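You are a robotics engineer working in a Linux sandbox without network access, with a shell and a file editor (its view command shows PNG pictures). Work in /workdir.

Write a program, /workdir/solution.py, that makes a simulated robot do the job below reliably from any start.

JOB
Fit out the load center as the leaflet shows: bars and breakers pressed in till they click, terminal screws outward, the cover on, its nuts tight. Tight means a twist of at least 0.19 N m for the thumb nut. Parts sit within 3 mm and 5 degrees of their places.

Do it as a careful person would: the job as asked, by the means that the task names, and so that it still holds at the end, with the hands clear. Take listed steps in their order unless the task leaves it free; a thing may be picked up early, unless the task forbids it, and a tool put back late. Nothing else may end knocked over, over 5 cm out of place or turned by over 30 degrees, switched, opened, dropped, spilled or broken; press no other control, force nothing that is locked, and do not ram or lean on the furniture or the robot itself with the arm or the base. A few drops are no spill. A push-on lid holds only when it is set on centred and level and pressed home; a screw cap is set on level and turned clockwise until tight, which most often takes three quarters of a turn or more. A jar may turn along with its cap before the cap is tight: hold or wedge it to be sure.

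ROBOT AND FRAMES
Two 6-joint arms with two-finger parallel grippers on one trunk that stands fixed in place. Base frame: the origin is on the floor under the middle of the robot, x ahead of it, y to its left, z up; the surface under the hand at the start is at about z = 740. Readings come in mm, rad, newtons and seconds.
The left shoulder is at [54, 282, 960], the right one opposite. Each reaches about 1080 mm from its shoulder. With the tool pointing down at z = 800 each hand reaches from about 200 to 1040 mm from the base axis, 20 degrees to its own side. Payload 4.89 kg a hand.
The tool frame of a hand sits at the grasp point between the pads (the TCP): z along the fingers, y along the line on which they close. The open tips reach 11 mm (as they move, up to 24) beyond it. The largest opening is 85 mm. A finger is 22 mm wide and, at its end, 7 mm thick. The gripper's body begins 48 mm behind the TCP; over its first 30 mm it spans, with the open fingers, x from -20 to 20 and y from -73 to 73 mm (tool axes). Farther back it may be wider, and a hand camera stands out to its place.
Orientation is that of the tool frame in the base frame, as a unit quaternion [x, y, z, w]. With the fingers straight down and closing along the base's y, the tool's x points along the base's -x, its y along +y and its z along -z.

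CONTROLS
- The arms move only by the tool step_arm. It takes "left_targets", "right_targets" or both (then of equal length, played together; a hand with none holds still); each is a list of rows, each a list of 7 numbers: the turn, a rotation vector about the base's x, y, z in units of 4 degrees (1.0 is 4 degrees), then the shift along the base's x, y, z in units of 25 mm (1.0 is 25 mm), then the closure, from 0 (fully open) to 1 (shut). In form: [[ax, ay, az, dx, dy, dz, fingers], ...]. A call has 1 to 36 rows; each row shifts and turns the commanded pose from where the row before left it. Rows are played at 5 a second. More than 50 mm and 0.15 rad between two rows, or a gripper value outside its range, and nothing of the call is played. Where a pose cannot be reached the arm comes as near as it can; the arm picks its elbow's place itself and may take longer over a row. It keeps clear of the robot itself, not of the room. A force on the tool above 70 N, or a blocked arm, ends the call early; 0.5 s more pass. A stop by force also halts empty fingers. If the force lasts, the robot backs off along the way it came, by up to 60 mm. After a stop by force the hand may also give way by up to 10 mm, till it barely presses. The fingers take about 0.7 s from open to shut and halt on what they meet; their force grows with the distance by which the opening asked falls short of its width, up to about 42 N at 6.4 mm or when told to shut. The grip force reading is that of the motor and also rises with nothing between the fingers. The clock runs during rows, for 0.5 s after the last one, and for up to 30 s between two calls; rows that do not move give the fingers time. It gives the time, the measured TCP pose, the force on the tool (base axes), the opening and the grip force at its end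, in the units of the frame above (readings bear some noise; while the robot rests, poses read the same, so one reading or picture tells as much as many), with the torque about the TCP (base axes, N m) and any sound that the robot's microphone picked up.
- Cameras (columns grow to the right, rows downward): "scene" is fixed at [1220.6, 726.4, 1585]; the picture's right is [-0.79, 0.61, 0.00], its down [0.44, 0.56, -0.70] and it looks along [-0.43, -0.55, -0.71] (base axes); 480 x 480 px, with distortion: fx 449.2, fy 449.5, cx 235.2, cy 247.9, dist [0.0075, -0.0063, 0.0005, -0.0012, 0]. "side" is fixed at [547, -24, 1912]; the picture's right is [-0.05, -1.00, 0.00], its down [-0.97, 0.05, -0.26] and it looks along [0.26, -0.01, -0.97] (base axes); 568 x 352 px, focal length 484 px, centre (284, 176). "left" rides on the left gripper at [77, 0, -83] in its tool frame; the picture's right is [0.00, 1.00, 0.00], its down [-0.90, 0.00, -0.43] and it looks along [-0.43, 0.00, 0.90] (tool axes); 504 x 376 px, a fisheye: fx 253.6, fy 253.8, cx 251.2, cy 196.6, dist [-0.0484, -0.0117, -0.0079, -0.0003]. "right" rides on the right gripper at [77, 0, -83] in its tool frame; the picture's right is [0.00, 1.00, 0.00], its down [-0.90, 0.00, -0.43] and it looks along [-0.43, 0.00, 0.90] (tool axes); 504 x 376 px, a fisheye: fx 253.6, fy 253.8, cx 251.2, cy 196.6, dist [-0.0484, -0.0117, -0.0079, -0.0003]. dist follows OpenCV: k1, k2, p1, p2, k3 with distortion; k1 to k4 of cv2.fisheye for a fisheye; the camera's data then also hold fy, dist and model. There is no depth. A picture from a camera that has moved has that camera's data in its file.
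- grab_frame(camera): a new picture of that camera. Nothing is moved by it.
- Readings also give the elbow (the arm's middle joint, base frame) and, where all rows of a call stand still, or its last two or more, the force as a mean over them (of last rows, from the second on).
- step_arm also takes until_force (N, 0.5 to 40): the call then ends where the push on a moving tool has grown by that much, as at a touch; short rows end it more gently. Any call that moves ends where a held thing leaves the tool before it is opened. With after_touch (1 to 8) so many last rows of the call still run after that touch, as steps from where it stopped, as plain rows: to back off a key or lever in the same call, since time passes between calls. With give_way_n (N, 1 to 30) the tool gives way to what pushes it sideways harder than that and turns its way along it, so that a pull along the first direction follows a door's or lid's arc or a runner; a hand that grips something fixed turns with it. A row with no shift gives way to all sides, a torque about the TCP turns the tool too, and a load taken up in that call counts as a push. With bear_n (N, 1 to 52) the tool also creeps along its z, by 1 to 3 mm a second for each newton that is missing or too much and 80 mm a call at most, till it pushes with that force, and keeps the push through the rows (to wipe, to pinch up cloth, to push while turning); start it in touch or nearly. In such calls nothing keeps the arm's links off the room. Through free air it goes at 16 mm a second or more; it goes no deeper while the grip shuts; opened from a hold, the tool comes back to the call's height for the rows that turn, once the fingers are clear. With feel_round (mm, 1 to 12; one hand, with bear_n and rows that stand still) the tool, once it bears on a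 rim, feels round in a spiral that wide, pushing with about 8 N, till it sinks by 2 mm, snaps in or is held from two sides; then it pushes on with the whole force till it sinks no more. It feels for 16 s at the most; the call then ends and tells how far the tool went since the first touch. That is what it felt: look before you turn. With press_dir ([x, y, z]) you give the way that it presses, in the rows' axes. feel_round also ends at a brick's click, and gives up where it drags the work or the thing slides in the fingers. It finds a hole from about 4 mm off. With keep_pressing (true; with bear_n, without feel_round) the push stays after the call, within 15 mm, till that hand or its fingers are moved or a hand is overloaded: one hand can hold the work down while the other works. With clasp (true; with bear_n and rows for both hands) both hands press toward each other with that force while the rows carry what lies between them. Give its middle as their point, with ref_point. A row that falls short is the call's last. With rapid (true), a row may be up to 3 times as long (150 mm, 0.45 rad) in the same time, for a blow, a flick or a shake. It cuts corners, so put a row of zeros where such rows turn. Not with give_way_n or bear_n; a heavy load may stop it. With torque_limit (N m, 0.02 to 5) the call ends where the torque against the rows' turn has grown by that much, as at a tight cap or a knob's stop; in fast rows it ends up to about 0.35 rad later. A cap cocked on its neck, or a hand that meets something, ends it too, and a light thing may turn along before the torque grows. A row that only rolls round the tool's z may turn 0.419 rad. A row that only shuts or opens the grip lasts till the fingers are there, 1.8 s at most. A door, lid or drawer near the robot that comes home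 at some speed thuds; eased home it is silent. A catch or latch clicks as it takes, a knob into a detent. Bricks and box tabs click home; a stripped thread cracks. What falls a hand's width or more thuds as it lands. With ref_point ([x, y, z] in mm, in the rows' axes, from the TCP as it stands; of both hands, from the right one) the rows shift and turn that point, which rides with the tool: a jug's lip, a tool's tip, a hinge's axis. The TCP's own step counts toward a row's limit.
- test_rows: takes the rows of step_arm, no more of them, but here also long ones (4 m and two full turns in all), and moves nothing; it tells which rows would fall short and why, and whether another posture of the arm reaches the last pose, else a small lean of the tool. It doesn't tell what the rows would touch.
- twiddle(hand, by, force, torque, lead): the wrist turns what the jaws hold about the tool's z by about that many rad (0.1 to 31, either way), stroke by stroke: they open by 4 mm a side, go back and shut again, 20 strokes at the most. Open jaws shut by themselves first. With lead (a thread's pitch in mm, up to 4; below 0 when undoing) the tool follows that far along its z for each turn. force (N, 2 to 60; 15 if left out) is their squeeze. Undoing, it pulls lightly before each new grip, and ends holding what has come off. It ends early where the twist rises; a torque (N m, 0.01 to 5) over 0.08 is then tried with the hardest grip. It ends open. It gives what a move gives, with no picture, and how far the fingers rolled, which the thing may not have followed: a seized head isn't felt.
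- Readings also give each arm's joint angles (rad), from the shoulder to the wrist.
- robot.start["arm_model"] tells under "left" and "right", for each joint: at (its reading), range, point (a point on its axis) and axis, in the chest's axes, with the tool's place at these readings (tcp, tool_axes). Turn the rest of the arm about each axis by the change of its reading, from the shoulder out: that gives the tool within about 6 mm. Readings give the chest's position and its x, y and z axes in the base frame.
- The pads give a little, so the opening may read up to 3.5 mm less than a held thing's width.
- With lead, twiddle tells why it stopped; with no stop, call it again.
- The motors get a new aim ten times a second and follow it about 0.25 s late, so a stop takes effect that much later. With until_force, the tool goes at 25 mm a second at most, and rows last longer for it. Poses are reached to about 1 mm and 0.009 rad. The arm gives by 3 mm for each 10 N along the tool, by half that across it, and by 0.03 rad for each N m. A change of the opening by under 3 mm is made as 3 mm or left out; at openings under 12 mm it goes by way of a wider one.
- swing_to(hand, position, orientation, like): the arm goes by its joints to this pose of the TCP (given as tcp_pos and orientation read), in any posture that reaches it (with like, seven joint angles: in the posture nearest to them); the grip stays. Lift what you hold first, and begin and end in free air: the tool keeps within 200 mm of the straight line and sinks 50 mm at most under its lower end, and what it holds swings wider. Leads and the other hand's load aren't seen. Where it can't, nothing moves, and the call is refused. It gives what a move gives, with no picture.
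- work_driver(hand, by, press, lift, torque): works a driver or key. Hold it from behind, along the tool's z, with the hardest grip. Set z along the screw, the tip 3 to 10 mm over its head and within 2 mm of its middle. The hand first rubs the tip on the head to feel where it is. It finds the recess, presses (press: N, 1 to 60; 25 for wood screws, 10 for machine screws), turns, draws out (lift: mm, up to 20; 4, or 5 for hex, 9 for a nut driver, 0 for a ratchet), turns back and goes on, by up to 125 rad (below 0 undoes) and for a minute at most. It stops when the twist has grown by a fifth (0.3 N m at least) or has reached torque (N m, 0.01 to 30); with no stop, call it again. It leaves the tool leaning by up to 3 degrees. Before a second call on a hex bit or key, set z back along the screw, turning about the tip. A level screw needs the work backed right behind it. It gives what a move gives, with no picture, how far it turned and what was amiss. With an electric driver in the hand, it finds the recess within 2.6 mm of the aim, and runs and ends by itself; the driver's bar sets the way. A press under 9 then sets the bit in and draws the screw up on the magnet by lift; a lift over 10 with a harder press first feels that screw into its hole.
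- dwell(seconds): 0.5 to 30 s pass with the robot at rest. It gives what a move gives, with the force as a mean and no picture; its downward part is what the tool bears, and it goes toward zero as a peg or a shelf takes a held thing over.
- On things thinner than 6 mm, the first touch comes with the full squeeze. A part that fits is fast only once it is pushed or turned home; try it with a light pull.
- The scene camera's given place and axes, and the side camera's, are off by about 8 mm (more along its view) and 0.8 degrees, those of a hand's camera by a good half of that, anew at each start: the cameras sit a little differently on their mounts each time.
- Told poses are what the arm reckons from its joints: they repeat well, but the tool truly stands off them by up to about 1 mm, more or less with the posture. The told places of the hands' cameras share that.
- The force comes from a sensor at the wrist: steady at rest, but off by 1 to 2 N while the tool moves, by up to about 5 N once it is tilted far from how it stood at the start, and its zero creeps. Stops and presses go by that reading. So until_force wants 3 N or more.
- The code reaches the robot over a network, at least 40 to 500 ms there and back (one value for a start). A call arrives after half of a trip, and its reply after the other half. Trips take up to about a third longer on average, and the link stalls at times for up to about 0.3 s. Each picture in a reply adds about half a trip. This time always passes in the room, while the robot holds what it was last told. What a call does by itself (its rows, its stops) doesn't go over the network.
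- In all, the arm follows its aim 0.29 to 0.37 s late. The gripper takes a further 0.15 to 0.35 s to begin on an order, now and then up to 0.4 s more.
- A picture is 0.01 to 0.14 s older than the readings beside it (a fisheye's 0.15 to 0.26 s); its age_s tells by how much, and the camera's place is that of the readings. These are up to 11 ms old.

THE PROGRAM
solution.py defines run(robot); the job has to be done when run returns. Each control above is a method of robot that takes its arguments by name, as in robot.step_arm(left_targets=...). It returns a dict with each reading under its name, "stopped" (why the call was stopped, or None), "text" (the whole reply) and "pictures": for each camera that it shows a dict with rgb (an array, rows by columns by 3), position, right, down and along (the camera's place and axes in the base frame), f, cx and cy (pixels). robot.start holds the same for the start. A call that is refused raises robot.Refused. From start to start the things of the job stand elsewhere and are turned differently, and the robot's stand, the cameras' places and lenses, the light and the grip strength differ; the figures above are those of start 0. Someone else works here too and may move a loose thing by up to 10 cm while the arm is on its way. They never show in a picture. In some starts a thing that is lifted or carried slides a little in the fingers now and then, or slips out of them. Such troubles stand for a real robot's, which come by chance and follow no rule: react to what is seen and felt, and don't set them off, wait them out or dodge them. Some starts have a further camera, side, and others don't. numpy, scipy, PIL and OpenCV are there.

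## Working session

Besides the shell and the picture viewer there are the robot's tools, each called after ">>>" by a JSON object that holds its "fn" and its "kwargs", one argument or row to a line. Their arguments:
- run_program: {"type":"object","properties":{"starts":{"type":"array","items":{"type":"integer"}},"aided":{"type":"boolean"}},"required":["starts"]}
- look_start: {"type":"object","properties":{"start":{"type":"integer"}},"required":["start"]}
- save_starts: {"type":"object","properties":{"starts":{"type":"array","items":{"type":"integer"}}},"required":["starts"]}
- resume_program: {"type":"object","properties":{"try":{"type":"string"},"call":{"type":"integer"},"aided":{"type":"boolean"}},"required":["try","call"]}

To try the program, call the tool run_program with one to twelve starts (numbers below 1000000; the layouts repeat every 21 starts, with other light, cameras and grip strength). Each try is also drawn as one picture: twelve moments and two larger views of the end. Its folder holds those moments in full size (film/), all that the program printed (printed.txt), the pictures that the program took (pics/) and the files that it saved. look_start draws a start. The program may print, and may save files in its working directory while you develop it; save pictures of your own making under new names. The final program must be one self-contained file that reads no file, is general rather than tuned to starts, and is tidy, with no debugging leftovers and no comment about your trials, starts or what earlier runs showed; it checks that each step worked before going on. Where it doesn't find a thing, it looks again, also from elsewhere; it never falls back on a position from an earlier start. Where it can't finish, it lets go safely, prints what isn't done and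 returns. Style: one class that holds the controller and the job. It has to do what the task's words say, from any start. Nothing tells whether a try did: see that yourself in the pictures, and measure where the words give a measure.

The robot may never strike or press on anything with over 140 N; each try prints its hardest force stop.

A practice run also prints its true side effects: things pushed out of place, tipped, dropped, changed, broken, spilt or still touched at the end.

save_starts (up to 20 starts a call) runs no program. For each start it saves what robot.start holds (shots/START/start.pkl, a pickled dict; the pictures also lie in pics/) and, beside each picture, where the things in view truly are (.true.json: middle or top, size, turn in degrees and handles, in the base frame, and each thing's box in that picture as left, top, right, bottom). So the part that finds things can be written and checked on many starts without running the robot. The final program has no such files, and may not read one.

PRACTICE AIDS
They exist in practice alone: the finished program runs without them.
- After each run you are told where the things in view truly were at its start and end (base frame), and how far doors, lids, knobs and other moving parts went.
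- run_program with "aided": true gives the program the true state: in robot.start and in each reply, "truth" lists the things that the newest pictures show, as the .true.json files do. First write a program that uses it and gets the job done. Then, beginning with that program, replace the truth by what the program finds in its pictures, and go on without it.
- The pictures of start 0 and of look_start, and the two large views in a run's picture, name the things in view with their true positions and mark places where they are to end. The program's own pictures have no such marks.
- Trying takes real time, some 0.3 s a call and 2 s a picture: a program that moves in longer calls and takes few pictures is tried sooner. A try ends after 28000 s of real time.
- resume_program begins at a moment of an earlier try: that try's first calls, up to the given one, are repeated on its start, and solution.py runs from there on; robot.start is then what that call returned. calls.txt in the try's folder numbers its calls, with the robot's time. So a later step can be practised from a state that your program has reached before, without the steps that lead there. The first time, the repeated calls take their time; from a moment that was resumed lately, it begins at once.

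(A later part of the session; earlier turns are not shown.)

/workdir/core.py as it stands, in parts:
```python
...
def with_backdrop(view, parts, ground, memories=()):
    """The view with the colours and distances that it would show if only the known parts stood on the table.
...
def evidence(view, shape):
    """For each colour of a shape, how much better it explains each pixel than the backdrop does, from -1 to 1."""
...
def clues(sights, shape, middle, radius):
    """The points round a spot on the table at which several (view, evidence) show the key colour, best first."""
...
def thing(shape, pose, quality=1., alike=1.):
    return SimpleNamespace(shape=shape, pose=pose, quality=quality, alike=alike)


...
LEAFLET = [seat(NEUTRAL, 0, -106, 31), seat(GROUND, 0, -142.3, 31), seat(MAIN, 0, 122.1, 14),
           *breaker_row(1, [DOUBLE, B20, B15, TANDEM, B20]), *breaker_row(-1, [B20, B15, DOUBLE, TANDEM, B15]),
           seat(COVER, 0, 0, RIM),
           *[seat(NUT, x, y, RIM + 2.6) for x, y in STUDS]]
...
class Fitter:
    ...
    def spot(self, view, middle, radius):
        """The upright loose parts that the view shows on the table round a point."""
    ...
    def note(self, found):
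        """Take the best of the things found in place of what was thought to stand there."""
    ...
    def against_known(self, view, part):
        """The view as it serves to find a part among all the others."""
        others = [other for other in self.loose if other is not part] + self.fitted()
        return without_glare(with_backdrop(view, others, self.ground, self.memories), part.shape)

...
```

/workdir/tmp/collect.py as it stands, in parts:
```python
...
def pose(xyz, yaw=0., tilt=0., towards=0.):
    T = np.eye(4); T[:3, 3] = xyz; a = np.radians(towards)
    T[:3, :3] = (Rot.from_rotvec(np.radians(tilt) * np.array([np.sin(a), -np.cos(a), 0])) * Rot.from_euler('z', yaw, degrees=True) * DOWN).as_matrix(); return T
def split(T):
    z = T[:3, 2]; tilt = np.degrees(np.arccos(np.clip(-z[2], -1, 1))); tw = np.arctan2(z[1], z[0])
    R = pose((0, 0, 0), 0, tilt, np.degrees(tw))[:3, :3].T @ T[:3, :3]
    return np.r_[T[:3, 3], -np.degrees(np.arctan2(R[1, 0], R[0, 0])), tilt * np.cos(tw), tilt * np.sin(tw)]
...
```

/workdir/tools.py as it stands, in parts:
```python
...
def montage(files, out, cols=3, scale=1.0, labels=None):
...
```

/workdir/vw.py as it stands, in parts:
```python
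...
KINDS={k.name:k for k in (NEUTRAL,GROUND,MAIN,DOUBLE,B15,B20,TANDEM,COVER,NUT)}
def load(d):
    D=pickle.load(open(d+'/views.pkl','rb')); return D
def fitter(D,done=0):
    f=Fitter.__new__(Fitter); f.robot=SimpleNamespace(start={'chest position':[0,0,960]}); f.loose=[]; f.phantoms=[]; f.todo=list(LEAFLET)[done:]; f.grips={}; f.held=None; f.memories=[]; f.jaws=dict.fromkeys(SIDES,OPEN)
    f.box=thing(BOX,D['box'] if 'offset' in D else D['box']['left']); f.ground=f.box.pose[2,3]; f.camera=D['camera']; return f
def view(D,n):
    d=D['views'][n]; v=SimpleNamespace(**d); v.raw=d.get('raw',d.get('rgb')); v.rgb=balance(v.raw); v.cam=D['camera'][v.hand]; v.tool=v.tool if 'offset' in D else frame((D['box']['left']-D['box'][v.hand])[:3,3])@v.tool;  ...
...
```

```bash
cd /workdir; sed -n 1807,2330p runs/016_start7/log.txt | grep -v '^ *\. ' | grep -v 'check t\|pick t\|choose t\|let_go\|free_spot t\|hunt t' | cut -c1-230 | head -120
```

```text
RESULT True cover
fit t2449 call 1123 <thumb nut [-97.  152.   70.8   0. ] q=0.00>
 => choose <left <thumb nut [1065.8  376.6  747.    -3.5] q=0.86> direct=False cost=126 w=26 roll=0 [1055.6  375.4  766.     6.5   29.8    3.4]>
  => check <thumb nut [1065.6  376.4  747.    -3.1] q=0.79>
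 => pick True
 set_down t2469 call 1131
  => free_spot [ 520.4 -113.3  766.1  -35.    24.6  -17.2]
 => set_down False
 recover t2474 call 1132
  examine t2477 call 1135 thumb nut [678.9  20.7 858.2]
    hunt# 13 [140, 141, 142]
   => hunt [<thumb nut [712.9  50.8 811.1 130.1] up[0.02, -0.04, 1.0] q=0.93>a0.74 e0.78 <thumb nut [847.9 -42.8 824.6 -20.8] up[0.31, -0.92, -0.24] q=0.42>a0.39 e0.12]
     truth []
  => examine <thumb nut [712.9  50.8 811.1 130.1] up[0.02, -0.04, 1.0] q=0.93>a0.74 e0.78
 => choose <left <thumb nut [712.9  50.8 811.1 130.1] up[0.02, -0.04, 1.0] q=0.93>a0.74 e0.78 direct=True cost=-1 w=26 roll=0 [712.5  50.  831.6 -19.9   1.    2.2]>
  examine t2510 call 1148 thumb nut [712.9  50.8 811.1]
    hunt# 14 [144, 145, 146]
   => hunt [<thumb nut [712.5  50.8 811.1 115.9] up[0.0, 0.02, -1.0] q=0.91>a0.70 e0.68]
     truth []
  => examine <thumb nut [712.5  50.8 811.1 115.9] up[0.0, 0.02, -1.0] q=0.91>a0.70 e0.68
 => pick True
 set_down t2549 call 1163
  => free_spot [ 546.3 -119.2  766.2    0.   -50.    -0. ]
 => set_down True
 => choose <left <thumb nut [1035.7  182.3  747.     7.9] q=0.92> direct=False cost=126 w=26 roll=0 [1025.7  184.4  766.   -12.1   29.3   -6.3]>
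  => check <thumb nut [1035.   182.2  747.    13.8] q=0.82>
 => pick True
 set_down t2587 call 1179
  => free_spot [560.2 181.5 766.1  -5.   29.9  -2.6]
 => set_down True
 => choose <left <thumb nut [570.9 181.2 747.1  15. ] q=1.00> direct=True cost=-3 w=26 roll=0 [570.9 181.2 767.6 -15.   -0.   -0. ]>
  => check <thumb nut [572.4 181.  747.   27.2] q=0.95>
 => pick True
 screw_on t2622 call 1193
 => screw_on True
=> fit True
RESULT True thumb nut
fit t2801 call 1206 <thumb nut [  97.  -152.    70.8    0. ] q=0.00>
 => choose <left <thumb nut [1083.   247.6  747.    -0.1] q=0.80> direct=False cost=127 w=26 roll=0 [1072.9  249.4  766.   -10.1   29.5   -5.3]>
  => check <thumb nut [1083.3  248.5  747.     0.1] q=0.80>
 => pick True
 set_down t2819 call 1214
  => free_spot [560.3 182.4 766.1 -10.   29.5  -5.2]
 => set_down True
 => choose <right <thumb nut [571.1 180.1 747.1   0.2] q=1.00> direct=True cost=-1 w=26 roll=0 [571.1 180.1 767.6  40.2   0.    0. ]>
  => check <thumb nut [571.7 179.8 747.   13. ] q=0.91>
 => pick True
 screw_on t2860 call 1229
 => screw_on True
=> fit True
RESULT True thumb nut
fit t3039 call 1242 <thumb nut [ 97.  152.   70.8   0. ] q=0.00>
 => choose <left <thumb nut [1023.1   98.2  747.    -0.8] q=0.81> direct=False cost=138 w=26 roll=0 [1013.    96.5  767.3 -170.8   29.6    4.8]>
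  => check <thumb nut [1024.5   97.5  747.    -5.8] q=0.93>
 => pick True
 set_down t3067 call 1253
  => free_spot [580.5 178.8 767.4 -10.  -29.5   5.2]
 => set_down False
 recover t3072 call 1254
  examine t3075 call 1257 thumb nut [692.3 156.9 863.4]
    hunt# 15 [152, 153, 154]
   => hunt [<thumb nut [727.4 128.3 816.1 171.4] up[0.3, 0.73, -0.62] q=0.82>a0.69 e0.60]
     truth [('thumb nut', [728.0, 129.0, 817.0], 8.0, 50), ('thumb nut', [723.0, 152.0, 812.0], -75.0, 0)]
  => examine <thumb nut [727.4 128.3 816.1 171.4] up[0.3, 0.73, -0.62] q=0.82>a0.69 e0.60
 => choose <right <thumb nut [ 528.6 -120.7  753.   164.7] up[1.0, -0.0, -0.0] q=1.00> direct=False cost=148 w=26 roll=0 [ 515.4 -120.6  768.7   -0.1   40.    -0.1]>
  examine t3110 call 1271 thumb nut [ 528.6 -120.7  753. ]
    hunt# 16 [156, 157, 158]
   => hunt [<thumb nut [ 527.8 -116.9  753.  -163.6] up[1.0, 0.0, -0.0] q=0.67>a0.68 e0.29]
    hunt# 17 [159, 160, 161, 162]
   => hunt [<thumb nut [ 527.8 -117.1  753.   -19.7] up[1.0, 0.0, 0.0] q=0.75>a0.68 e0.28]
     truth []
  => examine <thumb nut [ 527.8 -117.1  753.   -19.7] up[1.0, 0.0, 0.0] q=0.75>a0.68 e0.28
 => pick True
 set_down t3180 call 1301
  => free_spot [ 516.1 -122.6  768.7   15.    38.6   10.4]
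 => set_down True
 => choose <right <thumb nut [ 528.8 -119.   753.    21. ] up[1.0, -0.0, 0.0] q=1.00> direct=False cost=147 w=26 roll=0 [ 516.1 -122.4  768.7   15.1   38.6   10.4]>
  examine t3200 call 1310 thumb nut [ 528.8 -119.   753. ]
    hunt# 18 [164, 165, 166]
   => hunt [<thumb nut [ 531.5 -123.5  753.   103.6] up[-0.0, 1.0, -0.0] q=0.82>a0.66 e0.26]
     truth []
  => examine <thumb nut [ 531.5 -123.5  753.   103.6] up[-0.0, 1.0, -0.0] q=0.82>a0.66 e0.26
 => pick True
 set_down t3241 call 1325
  => free_spot [ 544.  -115.1  766.2   15.   -48.3  -12.9]
 => set_down True
 => choose <right <thumb nut [ 528.2 -118.6  753.   104.9] up[-0.0, 1.0, -0.0] q=1.00> direct=False cost=150 w=26 roll=0 [ 543.3 -114.5  766.2   14.9  -48.3  -12.9]>
  examine t3262 call 1334 thumb nut [ 528.2 -118.6  753. ]
    hunt# 19 [168, 169, 170]
   => hunt [<thumb nut [ 526.9 -115.8  753.    77.2] up[-1.0, 0.0, -0.0] q=0.75>a0.67 e0.28]
    hunt# 20 [171, 172, 173, 174]
   => hunt [<thumb nut [ 527.  -117.9  753.   -82.5] up[0.0, -1.0, -0.0] q=0.64>a0.60 e0.14]
     truth []
  => examine <thumb nut [ 527.  -117.9  753.   -82.5] up[0.0, -1.0, -0.0] q=0.64>a0.60 e0.14
 => pick True
 set_down t3331 call 1364
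  => free_spot [ 544.  -115.1  766.2   15.   -48.3  -12.9]
 => set_down True
 => choose <right <thumb nut [ 528.9 -119.2  753.   -75. ] up[0.0, -1.0, -0.0] q=1.00> direct=False cost=150 w=26 roll=0 [ 544.1 -115.2  766.2   15.   -48.3  -12.9]>
  => check <thumb nut [ 529.5 -122.4  753.   -81.8] up[0.0, -1.0, -0.0] q=0.68>
 => pick True
 set_down t3366 call 1378
  => free_spot [ 544.  -115.1  766.2   15.   -48.3  -12.9]
 => set_down True
 => choose <right <thumb nut [ 529.1 -119.   753.   -74.8] up[0.0, -1.0, 0.0] q=1.00> direct=False cost=150 w=26 roll=0 [ 544.2 -114.9  766.2   15.2  -48.3  -13.1]>
  examine t3386 call 1387 thumb nut [ 529.1 -119.   753. ]
    hunt# 21 [177, 178, 179]
   => hunt [<thumb nut [ 527.  -120.5  753.   105.5] up[0.0, -1.0, -0.0] q=0.82>a0.71 e0.36]
     truth []
  => examine <thumb nut [ 527.  -120.5  753.   105.5] up[0.0, -1.0, -0.0] q=0.82>a0.71 e0.36
 => pick True
 set_down t3427 call 1402
  => free_spot [ 516.1 -122.6  768.7   15.    38.6   10.4]
 => set_down True
 => choose <right <thumb nut [ 528.7 -120.2  753.   104.6] up[-0.0, -1.0, 0.0] q=1.00> direct=False cost=147 w=26 roll=0 [ 516.  -123.5  768.7   14.6   38.7   10.1]>
  => check <thumb nut [ 530.  -122.1  753.    98.9] up[-0.0, -1.0, 0.0] q=0.69>
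 => pick True
 set_down t3464 call 1418
  => free_spot [ 516.1 -122.6  768.7   15.    38.6   10.4]
 => set_down True
```

View /workdir/runs/016_start7/film.png

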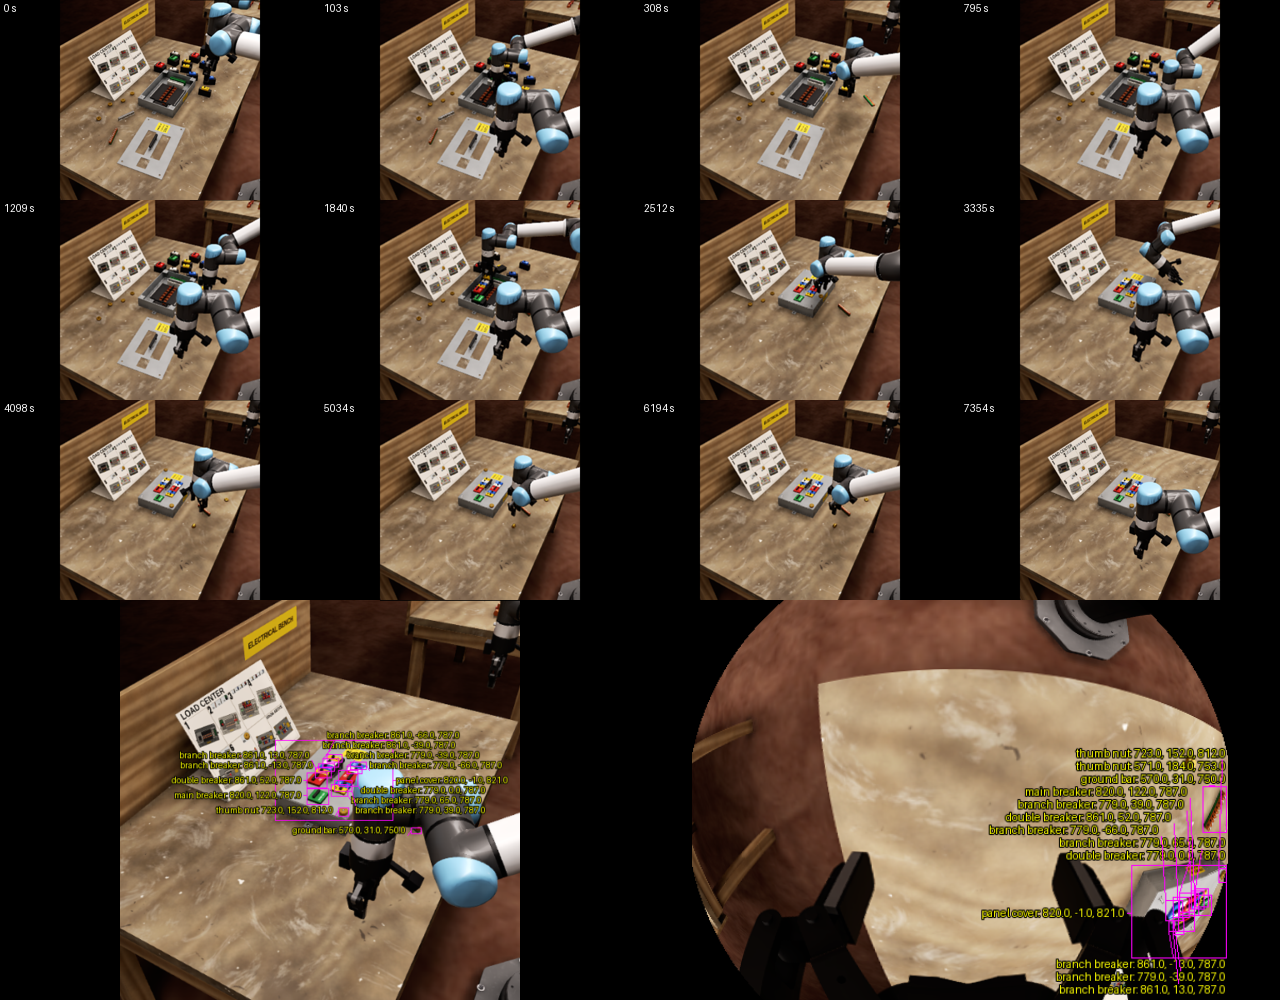

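```bash
cd /workdir; for f in runs/*/log.txt; do grep -n -B3 'left the tool' $f | grep -v 'TEST DROP' | grep -B3 'left the tool' | cut -c1-250 | sed "s|^|$(basename $(dirname $f)) |" ; done | grep -v '^.* --$' | head -120
```

```text
012_start2 439-  . 294 step r n3 u [ 626.1 -362.3  820.4   62.3    0.1    0.3] F [-0.4 -0.2 -1.7] op 44.0 
012_start2 440- => pick True
012_start2 441- lower t636 call 294 <blue breaker [ 41.  -13.1  14.    0. ] q=0.00> [860.7 -13.5 753.9   0.1] 3.5 2.4 16
012_start2 442:  . 295 step r n18 u [ 668.6 -298.3  900.6   67.2   -0.4    0. ] F [-0.3 -0.1 -0.5] op 6.5 stopped in row 6 (right hand): the held thing left the tool; the commanded pose is now the measured one
012_start3 719-  . 465 step r n3 u [ 891.8 -222.7  819.9   69.9   -0.1    0.1] F [ 1.6 -1.2 -2.9] op 43.9 
012_start3 720- => pick True
012_start3 721- lower t1051 call 465 <white breaker [-41.  -39.3  14.  180. ] q=0.00> [ 779.   -39.1  754.6 -179.9] 3.5 2.4 16
012_start3 722:  . 466 step r n27 u [ 887.  -215.   899.7   62.3    0.1   -0.1] F [ 2.1 -1.2 -2.1] op 0.0 stopped in row 5 (right hand): the held thing left the tool; the commanded pose is now the measured one
012_start4 198-  . 144 step r n3 u [539.7  11.4 785.3 101.    0.1   0.2] F [-1.  -0.6 -1.5] op 12.0 
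012_start4 199- => pick True
012_start4 200- lower t322 call 144 <neutral bar [   0. -106.   31.    0.] q=0.00> [ 820.  -106.   771.1    0.1] 3.5 2.4 16
012_start4 201:  . 145 step r n19 u [582.4  -7.3 864.9  85.7   0.    0.2] F [-1.4 -0.3 -0.7] op 0.0 stopped in row 6 (right hand): the held thing left the tool; the commanded pose is now the measured one
012_start5 669-  . 485 step r n1 u [ 837.3 -452.7  861.6  -75.5    0.2    0. ] F [0.  0.7 0.7] op 56.0 
012_start5 670-  . 486 step r n11 u6 [ 837.  -452.6  808.2  -75.5    0.2    0. ] F [0.3 0.4 0.2] op 56.0 
012_start5 671-  . 487 step r n1 u [ 836.9 -452.5  808.2  -75.5    0.3    0. ] F [-0.3  0.4  0.3] op 44.0 
012_start5 672:  . 488 step r n3 u [ 838.  -452.6  822.2  -75.5   -0.1    0.1] F [-0.7 -0.1  2.6] op 8.0 stopped in row 3 (right hand): the held thing left the tool; the commanded pose is now the measured one
012_start5 673- => pick True
012_start5 674- lower t890 call 488 <white breaker [ 41.  -39.3  14.    0. ] q=0.00> [861.1 -39.6 754.3  -0. ] 3.5 2.4 16
012_start5 675:  . 489 step r n17 u [ 847.5 -277.7  899.   -81.9   -0.1   -0.2] F [0.3 0.4 0.6] op 0.0 stopped in row 9 (right hand): the held thing left the tool; the commanded pose is now the measured one
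015_start4 182-  . 116 step r n8 u [570.9   0.3 866.1  30.5   0.    0. ] F [-0.4  0.8 -1. ] op 12.0 
015_start4 183- => pick True
015_start4 184- click_in t616 call 116
015_start4 185:  . 117 step r n12 u [765.6 -82.6 866.6   6.8   0.   -0.1] F [-0.1 -0.3 -0.4] op 2.7 stopped in row 9 (right hand): the held thing left the tool; the commanded pose is now the measured one
016_start7 898-  . 560 step r n1 u [571.1  30.8 856.5  29.7  -0.1   0.2] F [ 0.1  0.1 -0.7] op 28.1 
016_start7 899-  . 561 step r n17 u6 [570.6  30.5 772.5  29.7  -0.1   0.2] F [ 0.  -0.3 -1.1] op 28.1 
016_start7 900-  . 562 step r n1 u [570.5  30.5 772.7  29.7   0.1   0.1] F [-0.4 -0.5 -0.9] op 12.0 
016_start7 901:  . 563 step r n8 u [570.5  30.3 840.4  29.7  -0.1   0.2] F [-0.1  0.4 -0.8] op 4.4 stopped in row 6 (right hand): the held thing left the tool; the commanded pose is now the measured one
016_start7 2315-  free_spot t3499 call 1432
016_start7 2316-  => free_spot [ 516.1 -122.6  768.7   15.    38.6   10.4]
016_start7 2317-  . 1433 step r n3 u [ 516.9 -122.5  879.    14.7   38.8   10.1] F [ 0.1  1.2 -0.9] op 25.5 
016_start7 2318:  . 1434 step r n20 u6 [ 516.7 -122.4  787.6   15.2   38.7   10.4] F [ 0.1  1.4 -0.6] op 18.4 stopped in row 19 (right hand): the held thing left the tool; the commanded pose is now the measured one
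016_start7 3934-  . 2480 step l n1 u [571.1 177.9 872.7 -19.1  -0.1  -0.3] F [-0.1 -0.1  0.6] op 41.6 
016_start7 3935-  . 2481 step l n20 u6 [571.4 177.5 772.9 -19.1  -0.1  -0.3] F [-0.3  0.1  0.9] op 41.6 
016_start7 3936-  . 2482 step l n1 u [571.4 177.5 772.9 -19.1  -0.1  -0.3] F [-0.2  0.5  0.6] op 25.3 
016_start7 3937:  . 2483 step l n10 u [571.1 177.8 881.9 -19.1   0.1  -0.4] F [-0.6  0.2  0. ] op 17.9 stopped in row 10 (left hand): the held thing left the tool; the commanded pose is now the measured one
016_start7 4581-  . 2890 step l n1 u [570.2 180.  873.  -15.5   0.1  -0. ] F [0.  0.6 1.3] op 42.1 
016_start7 4582-  . 2891 step l n20 u6 [570.5 180.2 772.7 -15.5   0.1  -0. ] F [-0.3  0.5  0.8] op 42.1 
016_start7 4583-  . 2892 step l n1 u [570.5 180.3 772.8 -15.5   0.1   0.1] F [-0.1  0.5  1. ] op 25.3 
016_start7 4584:  . 2893 step l n10 u [570.2 180.2 839.6 -15.5   0.3  -0. ] F [0.1 0.4 0.2] op 17.7 stopped in row 7 (left hand): the held thing left the tool; the commanded pose is now the measured one
```

```bash
cd /workdir; sed -n 165,1460p runs/016_start1/log.txt | grep -v '^ *\. ' | grep -v 'check t\|pick t\|choose t\|let_go\|free_spot t\|hunt t' | grep -v '^ *<' | cut -c1-260 | head -170
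```

```text
RESULT True neutral bar
fit t271 call 123 <ground bar [   0.  -142.3   41.5    0. ] q=0.00>
 => choose <left <ground bar [1075.7  313.7  750.   121.3] q=0.98> direct=False cost=134 w=12 roll=15 [1066.8  318.7  771.4  -62.    25.1  -14.3]>
  => check <ground bar [1075.8  313.3  750.   121.1] q=0.98>
 => pick True
 set_down t295 call 133
  => free_spot [561.9   4.8 770.9 -30.   21.7 -12.5]
 => set_down False
 recover t301 call 134
  examine t304 call 137 ground bar [569.7  -0.1 844.1]
    hunt# 0 [30, 31, 32]
   => hunt [<ground bar [542.2 -52.5 745.6 -35.2] up[-0.0, 1.0, 0.0] q=0.92>a0.48 e0.65 <ground bar [542.2 -52.5 745.6 -35.2] up[-0.0, 1.0, -0.0] q=0.92>a0.48 e0.65]
     truth [('ground bar', [543.0, -51.0, 746.0], -127.0, 90)]
  => examine <ground bar [542.2 -52.5 745.6 -35.2] up[-0.0, 1.0, 0.0] q=0.92>a0.48 e0.65
 => choose <left <ground bar [542.2 -52.5 745.6 -35.2] up[-0.0, 1.0, 0.0] q=0.92>a0.48 e0.65 direct=False cost=261 w=20 roll=0 [498.5 -21.7 765.5 -35.2  32.7 -23. ]>
  => check <ground bar [541.3 -52.3 745.6 -35.2] up[-0.0, 1.0, 0.0] q=0.73>
  examine t367 call 158 ground bar [541.3 -52.3 745.6]
    hunt# 1 [34, 35, 36]
   => hunt [<ground bar [ 399.6 -223.1  750.   -89.8] q=0.07>a0.16 e0.11]
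    hunt# 2 [37, 38, 39, 40]
   => hunt [<ground bar [513.   -4.1 745.6 -35. ] up[-0.0, 1.0, 0.0] q=0.53>a0.27 e0.18]
 => pick False
 survey t429 call 182 0
   hunt# 3 [41, 42, 43, 44, 45, 46, 47, 48, 49, 50, 51, 52]
  => hunt []
 survey t507 call 222 50
   hunt# 4 [53, 54, 55, 56, 57, 58, 59, 60, 61, 62, 63, 64]
  => hunt []
 survey t598 call 262 -50
   hunt# 5 [65, 66, 67, 68, 69, 70, 71, 72, 73, 74, 75, 76]
  => hunt []
=> fit False
RESULT False ground bar
fit t692 call 302 <main breaker [  0.  122.1  46.8   0. ] q=0.00>
 => choose <right <main breaker [ 970.1 -316.6  772.2  -15.6] q=0.98> direct=True cost=12 w=44 roll=0 [ 968.6 -322.1  809.7   74.4    4.    14.4]>
  => check <main breaker [ 969.7 -316.3  772.2  -15.7] q=0.93>
 => pick True
 click_in t743 call 312
 => click_in False
 recover t748 call 313
  examine t751 call 316 main breaker [827.9  95.9 865.3]
    hunt# 6 [78, 79, 80]
   => hunt []
    hunt# 7 [81, 82, 83, 84]
   => hunt []
  survey t809 call 340
    hunt# 8 [85, 86, 87, 88, 89, 90, 91, 92, 93, 94, 95, 96]
   => hunt []
 survey t884 call 379 0
   hunt# 9 [97, 98, 99, 100, 101, 102, 103, 104, 105, 106, 107, 108]
  => hunt []
 survey t977 call 419 50
   hunt# 10 [109, 110, 111, 112, 113, 114, 115, 116, 117, 118, 119, 120]
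  => hunt []
 survey t1071 call 459 -50
   hunt# 11 [121, 122, 123, 124, 125, 126, 127, 128, 129, 130, 131, 132]
  => hunt []
=> fit False
RESULT False main breaker
fit t1165 call 499 <red breaker [41.  52.4 46.8  0. ] q=0.00>
 => choose <right <red breaker [ 956.2 -413.3  772.2   21.6] q=0.98> direct=True cost=39 w=44 roll=6 [ 956.2 -419.4  813.3  -67.6   -0.1   16.1]>
  => check <red breaker [ 955.7 -412.7  772.2   21.6] q=0.91>
 => pick True
 click_in t1216 call 509
 => click_in False
 set_down t1378 call 641
  => free_spot [574.5   3.1 809.7  30.  -13.   -7.5]
 => set_down False
 recover t1380 call 642
  examine t1384 call 645 red breaker [787.2  36.7 869.1]
    hunt# 12 [134, 135, 136]
   => hunt []
    hunt# 13 [137, 138, 139, 140]
   => hunt []
  survey t1438 call 669
    hunt# 14 [141, 142, 143, 144, 145, 146, 147, 148, 149, 150, 151, 152]
   => hunt [<red breaker [ 766.4   -3.4  787.  -143.1] up[0.38, 0.14, -0.91] q=0.91>a0.91 e0.09]
   examine t1508 call 708 red breaker [766.4  -3.4 787. ]
     hunt# 15 [153, 154, 155]
    => hunt []
     hunt# 16 [156, 157, 158, 159]
    => hunt []
 => choose <right <red breaker [ 979.9 -193.   772.2   27.4] q=0.92> direct=False cost=106 w=51 roll=0 [ 976.1 -195.   794.    27.4    8.9    4.6]>
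  => check <red breaker [ 980.  -192.9  772.2   27.4] q=0.93>
 => pick True
 set_down t1621 call 741
  => free_spot [565.9  -1.9 794.   30.    8.7   5. ]
 => set_down True
 => choose <left <red breaker [570.4   0.8 772.2  29.8] q=1.00> direct=True cost=1 w=44 roll=0 [570.4   0.8 807.4 -60.2  -0.   -0. ]>
  examine t1645 call 751 red breaker [570.4   0.8 772.2]
    hunt# 17 [162, 163, 164]
   => hunt [<red breaker [579.    5.3 772.2  34.4] q=0.46>a0.52 e0.36]
    hunt# 18 [165, 166, 167, 168]
   => hunt [<red breaker [579.8   5.1 772.2  35.1] q=0.46>a0.64 e0.45]
 => pick False
 survey t1703 call 774 0
   hunt# 19 [169, 170, 171, 172, 173, 174, 175, 176, 177, 178, 179, 180]
  => hunt [<red breaker [ 766.4   -3.3  787.1 -143.1] up[0.38, 0.16, -0.91] q=0.93>a0.91 e0.09 <red breaker [579.8   5.8 772.2  33.8] q=0.24>a0.29 e0.22]
  examine t1780 call 813 red breaker [766.4  -3.3 787.1]
    hunt# 20 [181, 182, 183]
   => hunt [<red breaker [578.8   4.9 772.2  34.7] q=0.56>a0.71 e0.10]
    hunt# 21 [184, 185, 186, 187]
   => hunt [<red breaker [579.7   5.2 772.2  35.2] q=0.46>a0.63 e0.45]
  examine t1872 call 837 red breaker [579.8   5.8 772.2]
    hunt# 22 [188, 189, 190]
   => hunt [<red breaker [579.    4.9 772.2  34.9] q=0.49>a0.52 e0.34 <red breaker [774.2   6.4 790.6  71.3] up[0.64, 0.21, -0.74] q=0.48>a0.84 e0.06]
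    hunt# 23 [191, 192, 193, 194]
   => hunt [<red breaker [579.8   5.2 772.2  35.3] q=0.45>a0.63 e0.44 <red breaker [ 767.2   -6.4  786.2 -123. ] up[-0.39, -0.17, -0.91] q=0.47>a0.81 e0.04]
 survey t1936 call 860 50
   hunt# 24 [195, 196, 197, 198, 199, 200, 201, 202, 203, 204, 205, 206]
  => hunt [<red breaker [ 766.2   -3.3  787.4 -142.6] up[0.36, 0.15, -0.92] q=0.71>a0.68 e0.06 <red breaker [578.7   6.1 772.2  34.3] q=0.33>a0.40 e0.27]
  examine t2010 call 899 red breaker [766.2  -3.3 787.4]
    hunt# 25 [207, 208, 209]
   => hunt [<red breaker [578.6   4.6 772.2  34.7] q=0.59>a0.70 e0.11]
    hunt# 26 [210, 211, 212, 213]
   => hunt [<red breaker [579.7   5.1 772.2  35.1] q=0.46>a0.63 e0.45]
  examine t2102 call 923 red breaker [578.7   6.1 772.2]
    hunt# 27 [214, 215, 216]
   => hunt [<red breaker [774.   -1.8 786.  -98.1] up[-0.29, -0.64, -0.71] q=0.74>a0.77 e0.08 <red breaker [579.2   4.6 772.2  35.4] q=0.48>a0.51 e0.34]
    hunt# 28 [217, 218, 219, 220]
   => hunt [<red breaker [578.2   4.  772.2  36. ] q=0.50>a0.65 e0.23]
 survey t2174 call 947 -50
   hunt# 29 [221, 222, 223, 224, 225, 226, 227, 228, 229, 230, 231, 232]
  => hunt [<red breaker [ 766.5   -3.4  787.6 -143.1] up[0.37, 0.14, -0.92] q=0.93>a0.90 e0.08]
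  examine t2249 call 987 red breaker [766.5  -3.4 787.6]
    hunt# 30 [233, 234, 235]
   => hunt []
    hunt# 31 [236, 237, 238, 239]
   => hunt []
 => choose <left <red breaker [585.6   8.6 772.2  36.2] q=0.75> direct=True cost=1 w=44 roll=0 [585.6   8.6 807.4 -53.8   0.   -0. ]>
  examine t2355 call 1014 red breaker [585.6   8.6 772.2]
    hunt# 32 [241, 242, 243]
   => hunt [<red breaker [ 765.2   -8.3  782.8 -137. ] up[0.13, 0.27, -0.95] q=0.68>a0.93 e0.09 <red breaker [579.6   4.9 772.2  35. ] q=0.46>a0.56 e0.36]
    hunt# 33 [244, 245, 246, 247]
   => hunt [<red breaker [578.3   3.8 772.2  36. ] q=0.55>a0.65 e0.21]
 => pick False
=> fit False
RESULT False red breaker
fit t2422 call 1038 <yellow breaker [41.  13.1 46.8  0. ] q=0.00>
 => choose <right <yellow breaker [ 835.7 -302.4  772.2    0.9] q=0.94> direct=True cost=6 w=44 roll=0 [ 835.7 -304.2  808.3  -89.1   -0.1    5. ]>
```

```bash
cd /workdir; cat vw.py; cat tmp/t_hunt.py; df -h . | tail -1; free -m | head -2
```

```text
"""vw.py run_dir n n n ... : montage of the program's views (with the held model drawn)"""
import sys,pickle; from core import *
from tools import montage
KINDS={k.name:k for k in (NEUTRAL,GROUND,MAIN,DOUBLE,B15,B20,TANDEM,COVER,NUT)}
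def load(d):
    D=pickle.load(open(d+'/views.pkl','rb')); return D
def fitter(D,done=0):
    f=Fitter.__new__(Fitter); f.robot=SimpleNamespace(start={'chest position':[0,0,960]}); f.loose=[]; f.phantoms=[]; f.todo=list(LEAFLET)[done:]; f.grips={}; f.held=None; f.memories=[]; f.jaws=dict.fromkeys(SIDES,OPEN)
    f.box=thing(BOX,D['box'] if 'offset' in D else D['box']['left']); f.ground=f.box.pose[2,3]; f.camera=D['camera']; return f
def view(D,n):
    d=D['views'][n]; v=SimpleNamespace(**d); v.raw=d.get('raw',d.get('rgb')); v.rgb=balance(v.raw); v.cam=D['camera'][v.hand]; v.tool=v.tool if 'offset' in D else frame((D['box']['left']-D['box'][v.hand])[:3,3])@v.tool; v.pose=v.tool@v.cam; v.free=free_pixels(v,v.cam,v.w); v.behind=np.tile(np.float32([*TAN,1e4]),(*v.free.shape,1)); return v
def remember(f,run):
    D=load(run); V=[view(D,n) for n in range(16,28)]; c='tmp/loose_%s.pkl'%run.split('/')[-1]
    import os
    if not os.path.exists(c):
        g=fitter(D); g.note([p for v in V for p in g.spot(v,v.pose[:3,3]+[60,0,0],240)]); pickle.dump([(p.shape.name,p.pose,p.quality,p.alike) for p in g.loose],open(c,'wb'))
    f.loose=[thing(KINDS[n],p,q,a) for n,p,q,a in pickle.load(open(c,'rb'))]
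    f.memories=[with_backdrop(v,f.loose+[f.box],f.ground) for v in V+[view(D,n) for n in [*range(2,8),*range(10,16)]]]
def show(p): return '%s %s x%s up%s q %.2f a %.2f e %.2f'%(p.shape.name,centre(p).round(1),p.pose[:3,0].round(2).tolist(),p.pose[2,:3].round(2).tolist(),p.quality,p.alike,getattr(p,'explains',0))
def crop(v,P,items,s=3,r=70):
    im=draw(v,[(b,inv(v.pose)@M,c) for b,M,c in items],s)[::-1,::-1]; c=(to_pixels(v,move(inv(v.pose),P))*s).astype(int); c=np.clip(c,0,np.array(im.shape[1::-1])-1); im=cv2.copyMakeBorder(im,r*s,r*s,r*s,r*s,0); return im[c[1]:c[1]+2*r*s,c[0]:c[0]+2*r*s][::-1,::-1].copy()
def draw(v,items=(),s=1.):
    im=cv2.resize(v.raw,None,fx=s,fy=s,interpolation=cv2.INTER_CUBIC)
    for blocks,M,col in items:
        P=outline(blocks,1.5)[0]; o=inv(M)[:3,3]; L=np.linalg.norm(P-o,axis=1); ok=cast(blocks,o,(P-o)/L[:,None])[0]>L-.3
        for p in ((to_pixels(v,move(M,P[ok]))+.5)*s).astype(int):
            if 0<=p[0]<im.shape[1] and 0<=p[1]<im.shape[0]: im[p[1],p[0]]=col
    return im[::-1,::-1,::-1].copy()
if __name__=='__main__':
    D=load(sys.argv[1]); ns=[int(x) for x in sys.argv[2:]]; ims=[]
    for n in ns:
        v=view(D,n); ims.append(draw(v,[(KINDS[v.held[0]].blocks,inv(v.cam)@v.held[1],(0,255,255))] if v.held else ()))
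    montage(ims,'tmp/m1.png',min(3,len(ns)),labels=ns)
import sys,time,os; sys.path.insert(0,'/workdir')
from vw import *
np.set_printoptions(precision=1,suppress=True)
D=load('runs/013_start4'); f=fitter(D); remember(f,'runs/012_start4')
V=[view(D,n) for n in range(22,34)]
f.loose=[thing(KINDS[n],p,q,a) for n,p,q,a in pickle.load(open('tmp/loose013.pkl','rb'))]
f.loose=[p for p in f.loose if p.shape.family!='bar' and p.quality>.79]
got=[]
for sh in (NEUTRAL,GROUND,MAIN,DOUBLE,B20,TANDEM,NUT):
    t=time.time(); g=f.hunt(sh,V,(780,0),620,8); print(sh.name,'  t %.0f'%(time.time()-t))
    for p in g[:5]: print('    ',show(p))
    got+=g[:1]
f.loose+=got; f.inside=widened(relief(f.fitted()),3)
for p in got:
    t=time.time(); pl=f.plan(p,[q for q in LEAFLET if q.shape is p.shape][0]); print(p.shape.name, pl and (pl.hand,pl.direct,round(pl.cost),pl.grip.width,tool_angles(pl.tool)),'%.1f s'%(time.time()-t))
/dev/vda        252G  4.5G   77G   6% /
               total        used        free      shared  buff/cache   available
Mem:            3984         309        3741          13         115        3675
```

```bash
cd /workdir; sed -n 165,260p runs/016_start1/log.txt | cut -c1-220 | sed -n 14,75p
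```

```text
  . 130 step l n1 u [1046.1  305.5  862.4  -62.1   24.9  -14.1] F [-1.3  0.  -1.9] op 28.0 
  . 131 step l n20 u6 [1067.7  318.1  772.1  -62.1   24.9  -14.1] F [-1.3  0.  -2.1] op 28.0 
  . 132 step l n1 u [1067.6  317.8  771.4  -62.1   25.   -14.1] F [-1.4  0.3 -2. ] op 11.9 
  . 133 step l n8 u [1068.   317.9  865.5  -62.1   25.   -14.1] F [-0.8  0.8 -3.7] op 11.9 
 => pick True
 set_down t295 call 133
  free_spot t295 call 133
  => free_spot [561.9   4.8 770.9 -30.   21.7 -12.5]
  . 134 step l n22 u [562.1   4.4 865.1 -29.7  21.4 -12.5] F [-1.1  0.2 -2. ] op 32.5 TEST DROP: the held thing left the tool heard: thud
 => set_down False
 recover t301 call 134
  let_go t301 call 134
   . 135 step l n1 u [562.3   4.4 865.1 -29.7  21.4 -12.5] F [-0.8  0.2 -2.1] op 32.5 
   . 136 step l n1 u [561.6   3.4 865.1 -29.7  21.4 -12.5] F [-0.7  0.4 -1.7] op 28.3 
   . 137 step l n1 u [561.6   3.4 865.1 -29.7  21.4 -12.5] F [-1.   0.3 -1.5] op 28.3 
  examine t304 call 137 ground bar [569.7  -0.1 844.1]
   . 138 step r n3 u [ 500.2 -520.   970.5   -0.2   -0.2   -0.1] F [ 0.  -0.4  0.2] op 85.0 
   . 139 step l n14 u [499.5 519.6 969.5  -0.2   0.1  -0. ] F [-0.3 -0.2 -1.1] op 28.3 
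   . 140 step r n25 u [568.9   0.3 894.5 147.6   0.3   0. ] F [-0.3 -0.4  0.6] op 85.0 
   . 141 step r n1 u [569.1  -0.  894.6 147.5   0.3   0. ] F [-0.4 -0.4  0.2] op 85.0 
   . 142 look 30
   . 143 step r n21 u [569.3   0.2 895.   27.5   0.1  -0.3] F [-0.4 -0.5  0. ] op 85.0 
   . 144 step r n1 u [569.3   0.2 895.   27.7   0.1  -0.3] F [-0.4 -0.4 -0.3] op 85.0 
   . 145 look 31
   . 146 step r n21 u [569.5   0.2 894.4 -92.6  -0.2   0. ] F [-0.1 -0.5  0.5] op 85.0 
   . 147 step r n1 u [569.5   0.2 894.4 -92.5  -0.2   0. ] F [ 0.1 -0.4  0.3] op 85.0 
   . 148 look 32
   hunt t330 call 148
    hunt# 0 [30, 31, 32]
   => hunt [<ground bar [542.2 -52.5 745.6 -35.2] up[-0.0, 1.0, 0.0] q=0.92>a0.48 e0.65 <ground bar [542.2 -52.5 745.6 -35.2] up[-0.0, 1.0, -0.0] q=0.92>a0.48 e0.65]
     truth [('ground bar', [543.0, -51.0, 746.0], -127.0, 90)]
  => examine <ground bar [542.2 -52.5 745.6 -35.2] up[-0.0, 1.0, 0.0] q=0.92>a0.48 e0.65
 choose t330 call 148
 => choose <left <ground bar [542.2 -52.5 745.6 -35.2] up[-0.0, 1.0, 0.0] q=0.92>a0.48 e0.65 direct=False cost=261 w=20 roll=0 [498.5 -21.7 765.5 -35.2  32.7 -23. ]>
 pick t330 call 148
  check t330 call 148
   . 149 step r n17 u [ 500.1 -520.8  970.9   -0.1   -0.3    0.1] F [ 0.7 -0.1  0.5] op 85.0 
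   . 150 step l n15 u [540.3 -52.3 871.8 -35.5   0.    0. ] F [-0.3  0.2 -0.8] op 33.6 
   . 151 step l n1 u [541.3 -52.7 871.6 -35.5  -0.   -0.1] F [-0.1 -0.2 -0.7] op 33.6 
   . 152 look 33
  => check <ground bar [541.3 -52.3 745.6 -35.2] up[-0.0, 1.0, 0.0] q=0.73>
  . 153 step l n9 u [496.1 -21.3 855.8 -35.4  32.6 -22.9] F [-0.6  0.8 -2.6] op 33.6 
  . 154 step l n1 u [496.1 -21.4 855.8 -35.4  32.6 -22.9] F [-0.9  0.9 -2.8] op 33.6 
  . 155 step l n1 u [496.1 -21.4 855.8 -35.4  32.6 -22.9] F [-0.6  0.7 -2.6] op 33.6 
  . 156 step l n1 u [497.5 -21.  858.  -35.4  32.6 -22.9] F [-1.4  0.4 -2.9] op 33.6 
  . 157 step l n19 u6 [498.8 -21.5 775.8 -35.6  32.7 -23. ] F [-0.9  0.5 -2.2] op 33.6 TOUCH
  . 158 step l n6 u [497.9 -20.8 857.5 -35.4  32.7 -23. ] F [-1.   0.4 -3.1] op 33.6 
  examine t367 call 158 ground bar [541.3 -52.3 745.6]
   . 159 step r n3 u [ 499.9 -520.7  971.    -0.1   -0.3    0. ] F [-0.2 -0.8  0.6] op 85.0 
   . 160 step l n15 u [500.2 520.5 969.5   0.    0.3  -0.2] F [ 0.  -0.7 -0.3] op 33.6 
   . 161 step r n25 u [541.5 -53.2 895.4 144.6   0.2  -0.4] F [ 0.1 -1.1 -0.2] op 85.0 
   . 162 step r n1 u [541.5 -53.3 895.4 144.5   0.2  -0.4] F [ 0.1 -0.8 -0.2] op 85.0 
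   . 163 look 34
   . 164 step r n21 u [541.2 -53.5 895.4  24.2  -0.4   0. ] F [ 0.1 -1.2  0.3] op 85.0 
   . 165 step r n1 u [541.1 -53.5 895.3  24.4  -0.4   0. ] F [ 0.3 -0.9 -0.1] op 85.0 
   . 166 look 35
   . 167 step r n21 u [541.6 -53.3 895.  -95.7   0.1   0.4] F [-0.4 -1.1  0.4] op 85.0 
   . 168 step r n1 u [541.6 -53.3 894.9 -95.6   0.1   0.4] F [-0.3 -0.9  0.3] op 85.0 
   . 169 look 36
   hunt t393 call 169
    hunt# 1 [34, 35, 36]
   => hunt [<ground bar [ 399.6 -223.1  750.   -89.8] q=0.07>a0.16 e0.11]
```

```bash
cd /workdir; cat > tmp/cut.py <<'E'
import pickle,os
D=pickle.load(open('/workdir/runs/016_start1/views.pkl','rb'))
print(len(D['views']),len(D['hunts']))
keep=set(range(0,300))
# keep examine-type hunts (few views) of later calls too, thinly
for i,h in enumerate(D['hunts']):
    if i>33 and len(h['views'])<=4 and len(keep)<520 and i%7==0: keep|=set(h['views'])
for i,v in enumerate(D['views']):
    if i not in keep: v['raw']=None
pickle.dump(D,open('/workdir/runs/016_start1/views2.pkl','wb'))
os.rename('/workdir/runs/016_start1/views2.pkl','/workdir/runs/016_start1/views.pkl')
E
python3 tmp/cut.py; ls -la runs/016_start1/views.pkl; python3 vw.py runs/016_start1 34 35 36 78 79 80 162 163 164
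```

```text
2018 461
-rw-r--r-- 1 agent agent 292451521 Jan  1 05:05 runs/016_start1/views.pkl
```

View /workdir/tmp/m1.png

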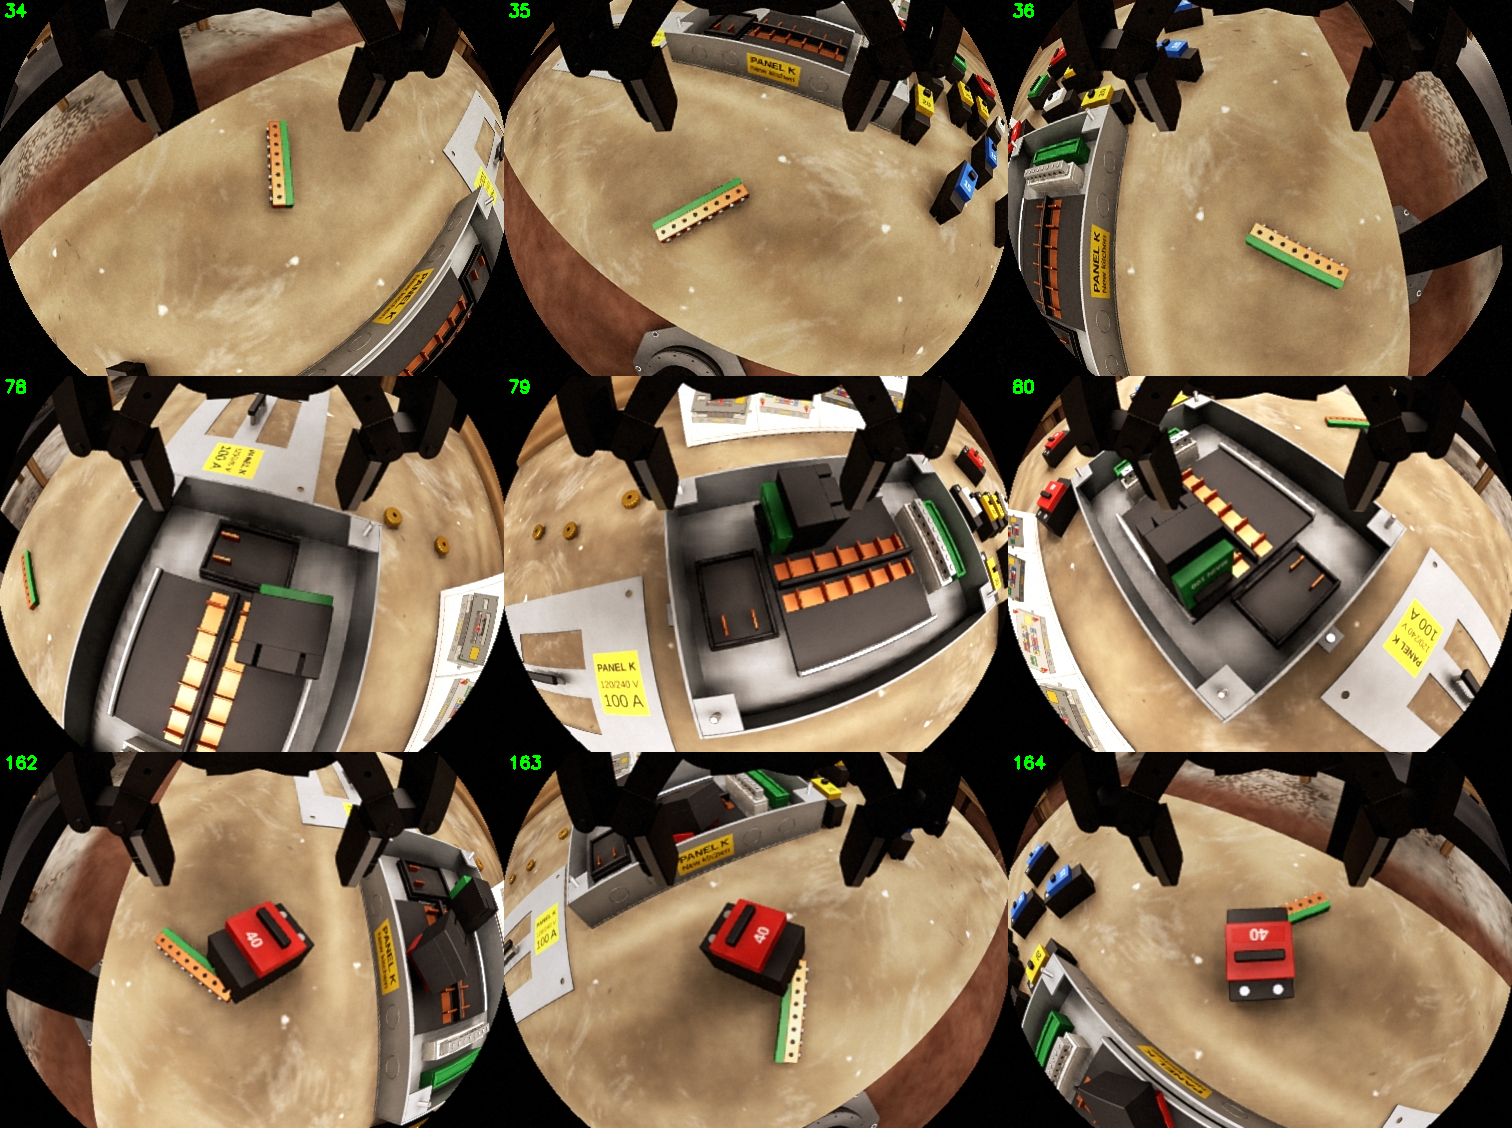

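```bash
cd /workdir; cat >> vw.py.new <<'E'
E
rm -f vw.py.new
python3 - <<'E'
import re
s=open('/workdir/vw.py').read()
s=s.replace("if __name__=='__main__':",'''_mem={}
def state(run,D,h):
    """the fitter as it stood at hunt h"""
    H=D['hunts'][h]; f=fitter(D)
    if run not in _mem:
        c='/workdir/tmp/loose_%s.pkl'%run.split('/')[-1]; V=[view(D,n) for n in range(16,28)]
        import os
        if not os.path.exists(c):
            g=fitter(D); g.note([p for v in V for p in g.spot(v,v.pose[:3,3]+[60,0,0],240)]); pickle.dump([(p.shape.name,p.pose,p.quality,p.alike) for p in g.loose],open(c,'wb'))
        L=[thing(KINDS[n],p,q,a) for n,p,q,a in pickle.load(open(c,'rb'))]
        _mem.clear(); _mem[run]=[with_backdrop(v,L+[f.box],f.ground) for v in V+[view(D,n) for n in [*range(2,8),*range(10,16)]]]
    f.memories=_mem[run]; f.todo=list(LEAFLET)[H['done']:]; f.loose=[thing(KINDS[n],p,q,a) for n,p,q,a in H['loose']]
    return f,KINDS[H['shape']],[view(D,n) for n in H['views']],H['args']
def truths(D,h,name):
    key={'main breaker':'main','red breaker':'double'}.get(name,'branch' if 'breaker' in name else name)
    T={}
    for n in D['hunts'][h]['views']:
        for t in D['views'][n]['truth'] or []:
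            if key in t['name']: T[tuple(t['centre'])]=(t['yaw'],t['tilt'])
    return T
if __name__=='__main__':''')
open('/workdir/vw.py','w').write(s)
E
cat > tmp/t_rep.py <<'E'
import sys,time; sys.path.insert(0,'/workdir')
from vw import *
np.set_printoptions(precision=1,suppress=True)
run=sys.argv[1]; D=load(run); ims=[]
for h in map(int,sys.argv[2:]):
    f,sh,V,args=state(run,D,h)
    print(h,sh.name,args,truths(D,h,sh.name))
    S=[(v,evidence(v,sh)) for v in (f.against_known(v,thing(sh,None)) for v in V)]
    print('  clues',clues(S,sh,np.r_[args[0][:2],f.ground],args[1])[:4])
    for v,L in S[:3]:
        ims.append(np.uint8(np.clip(v.rgb,0,255))[::-1,::-1,::-1].copy()); ims.append(np.uint8(np.clip(v.behind[...,:3],0,255))[::-1,::-1,::-1].copy())
        k=[sh.key]+[i for i in range(len(L)) if i!=sh.key and (sh.skin.paint==i).sum()>.1*len(sh.skin.paint)]
        k=(k+k)[:2]
        ims.append(np.uint8(np.dstack([np.zeros_like(L[0]),np.clip(L[k[0]],0,1),np.clip(L[k[1]],0,1)])*255)[::-1,::-1].copy())
montage(ims,'tmp/m1.png',3)
E
python3 tmp/t_rep.py runs/016_start1 6
```

```text
6 main breaker (array([827.9,  95.9, 865.3]), 170, 4) {(870.0, 55.0, 796.0): (2.0, 90)}
  clues [array([849.9,  73.9, 803.5]), array([801.9, -74.1, 831.5])]
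```

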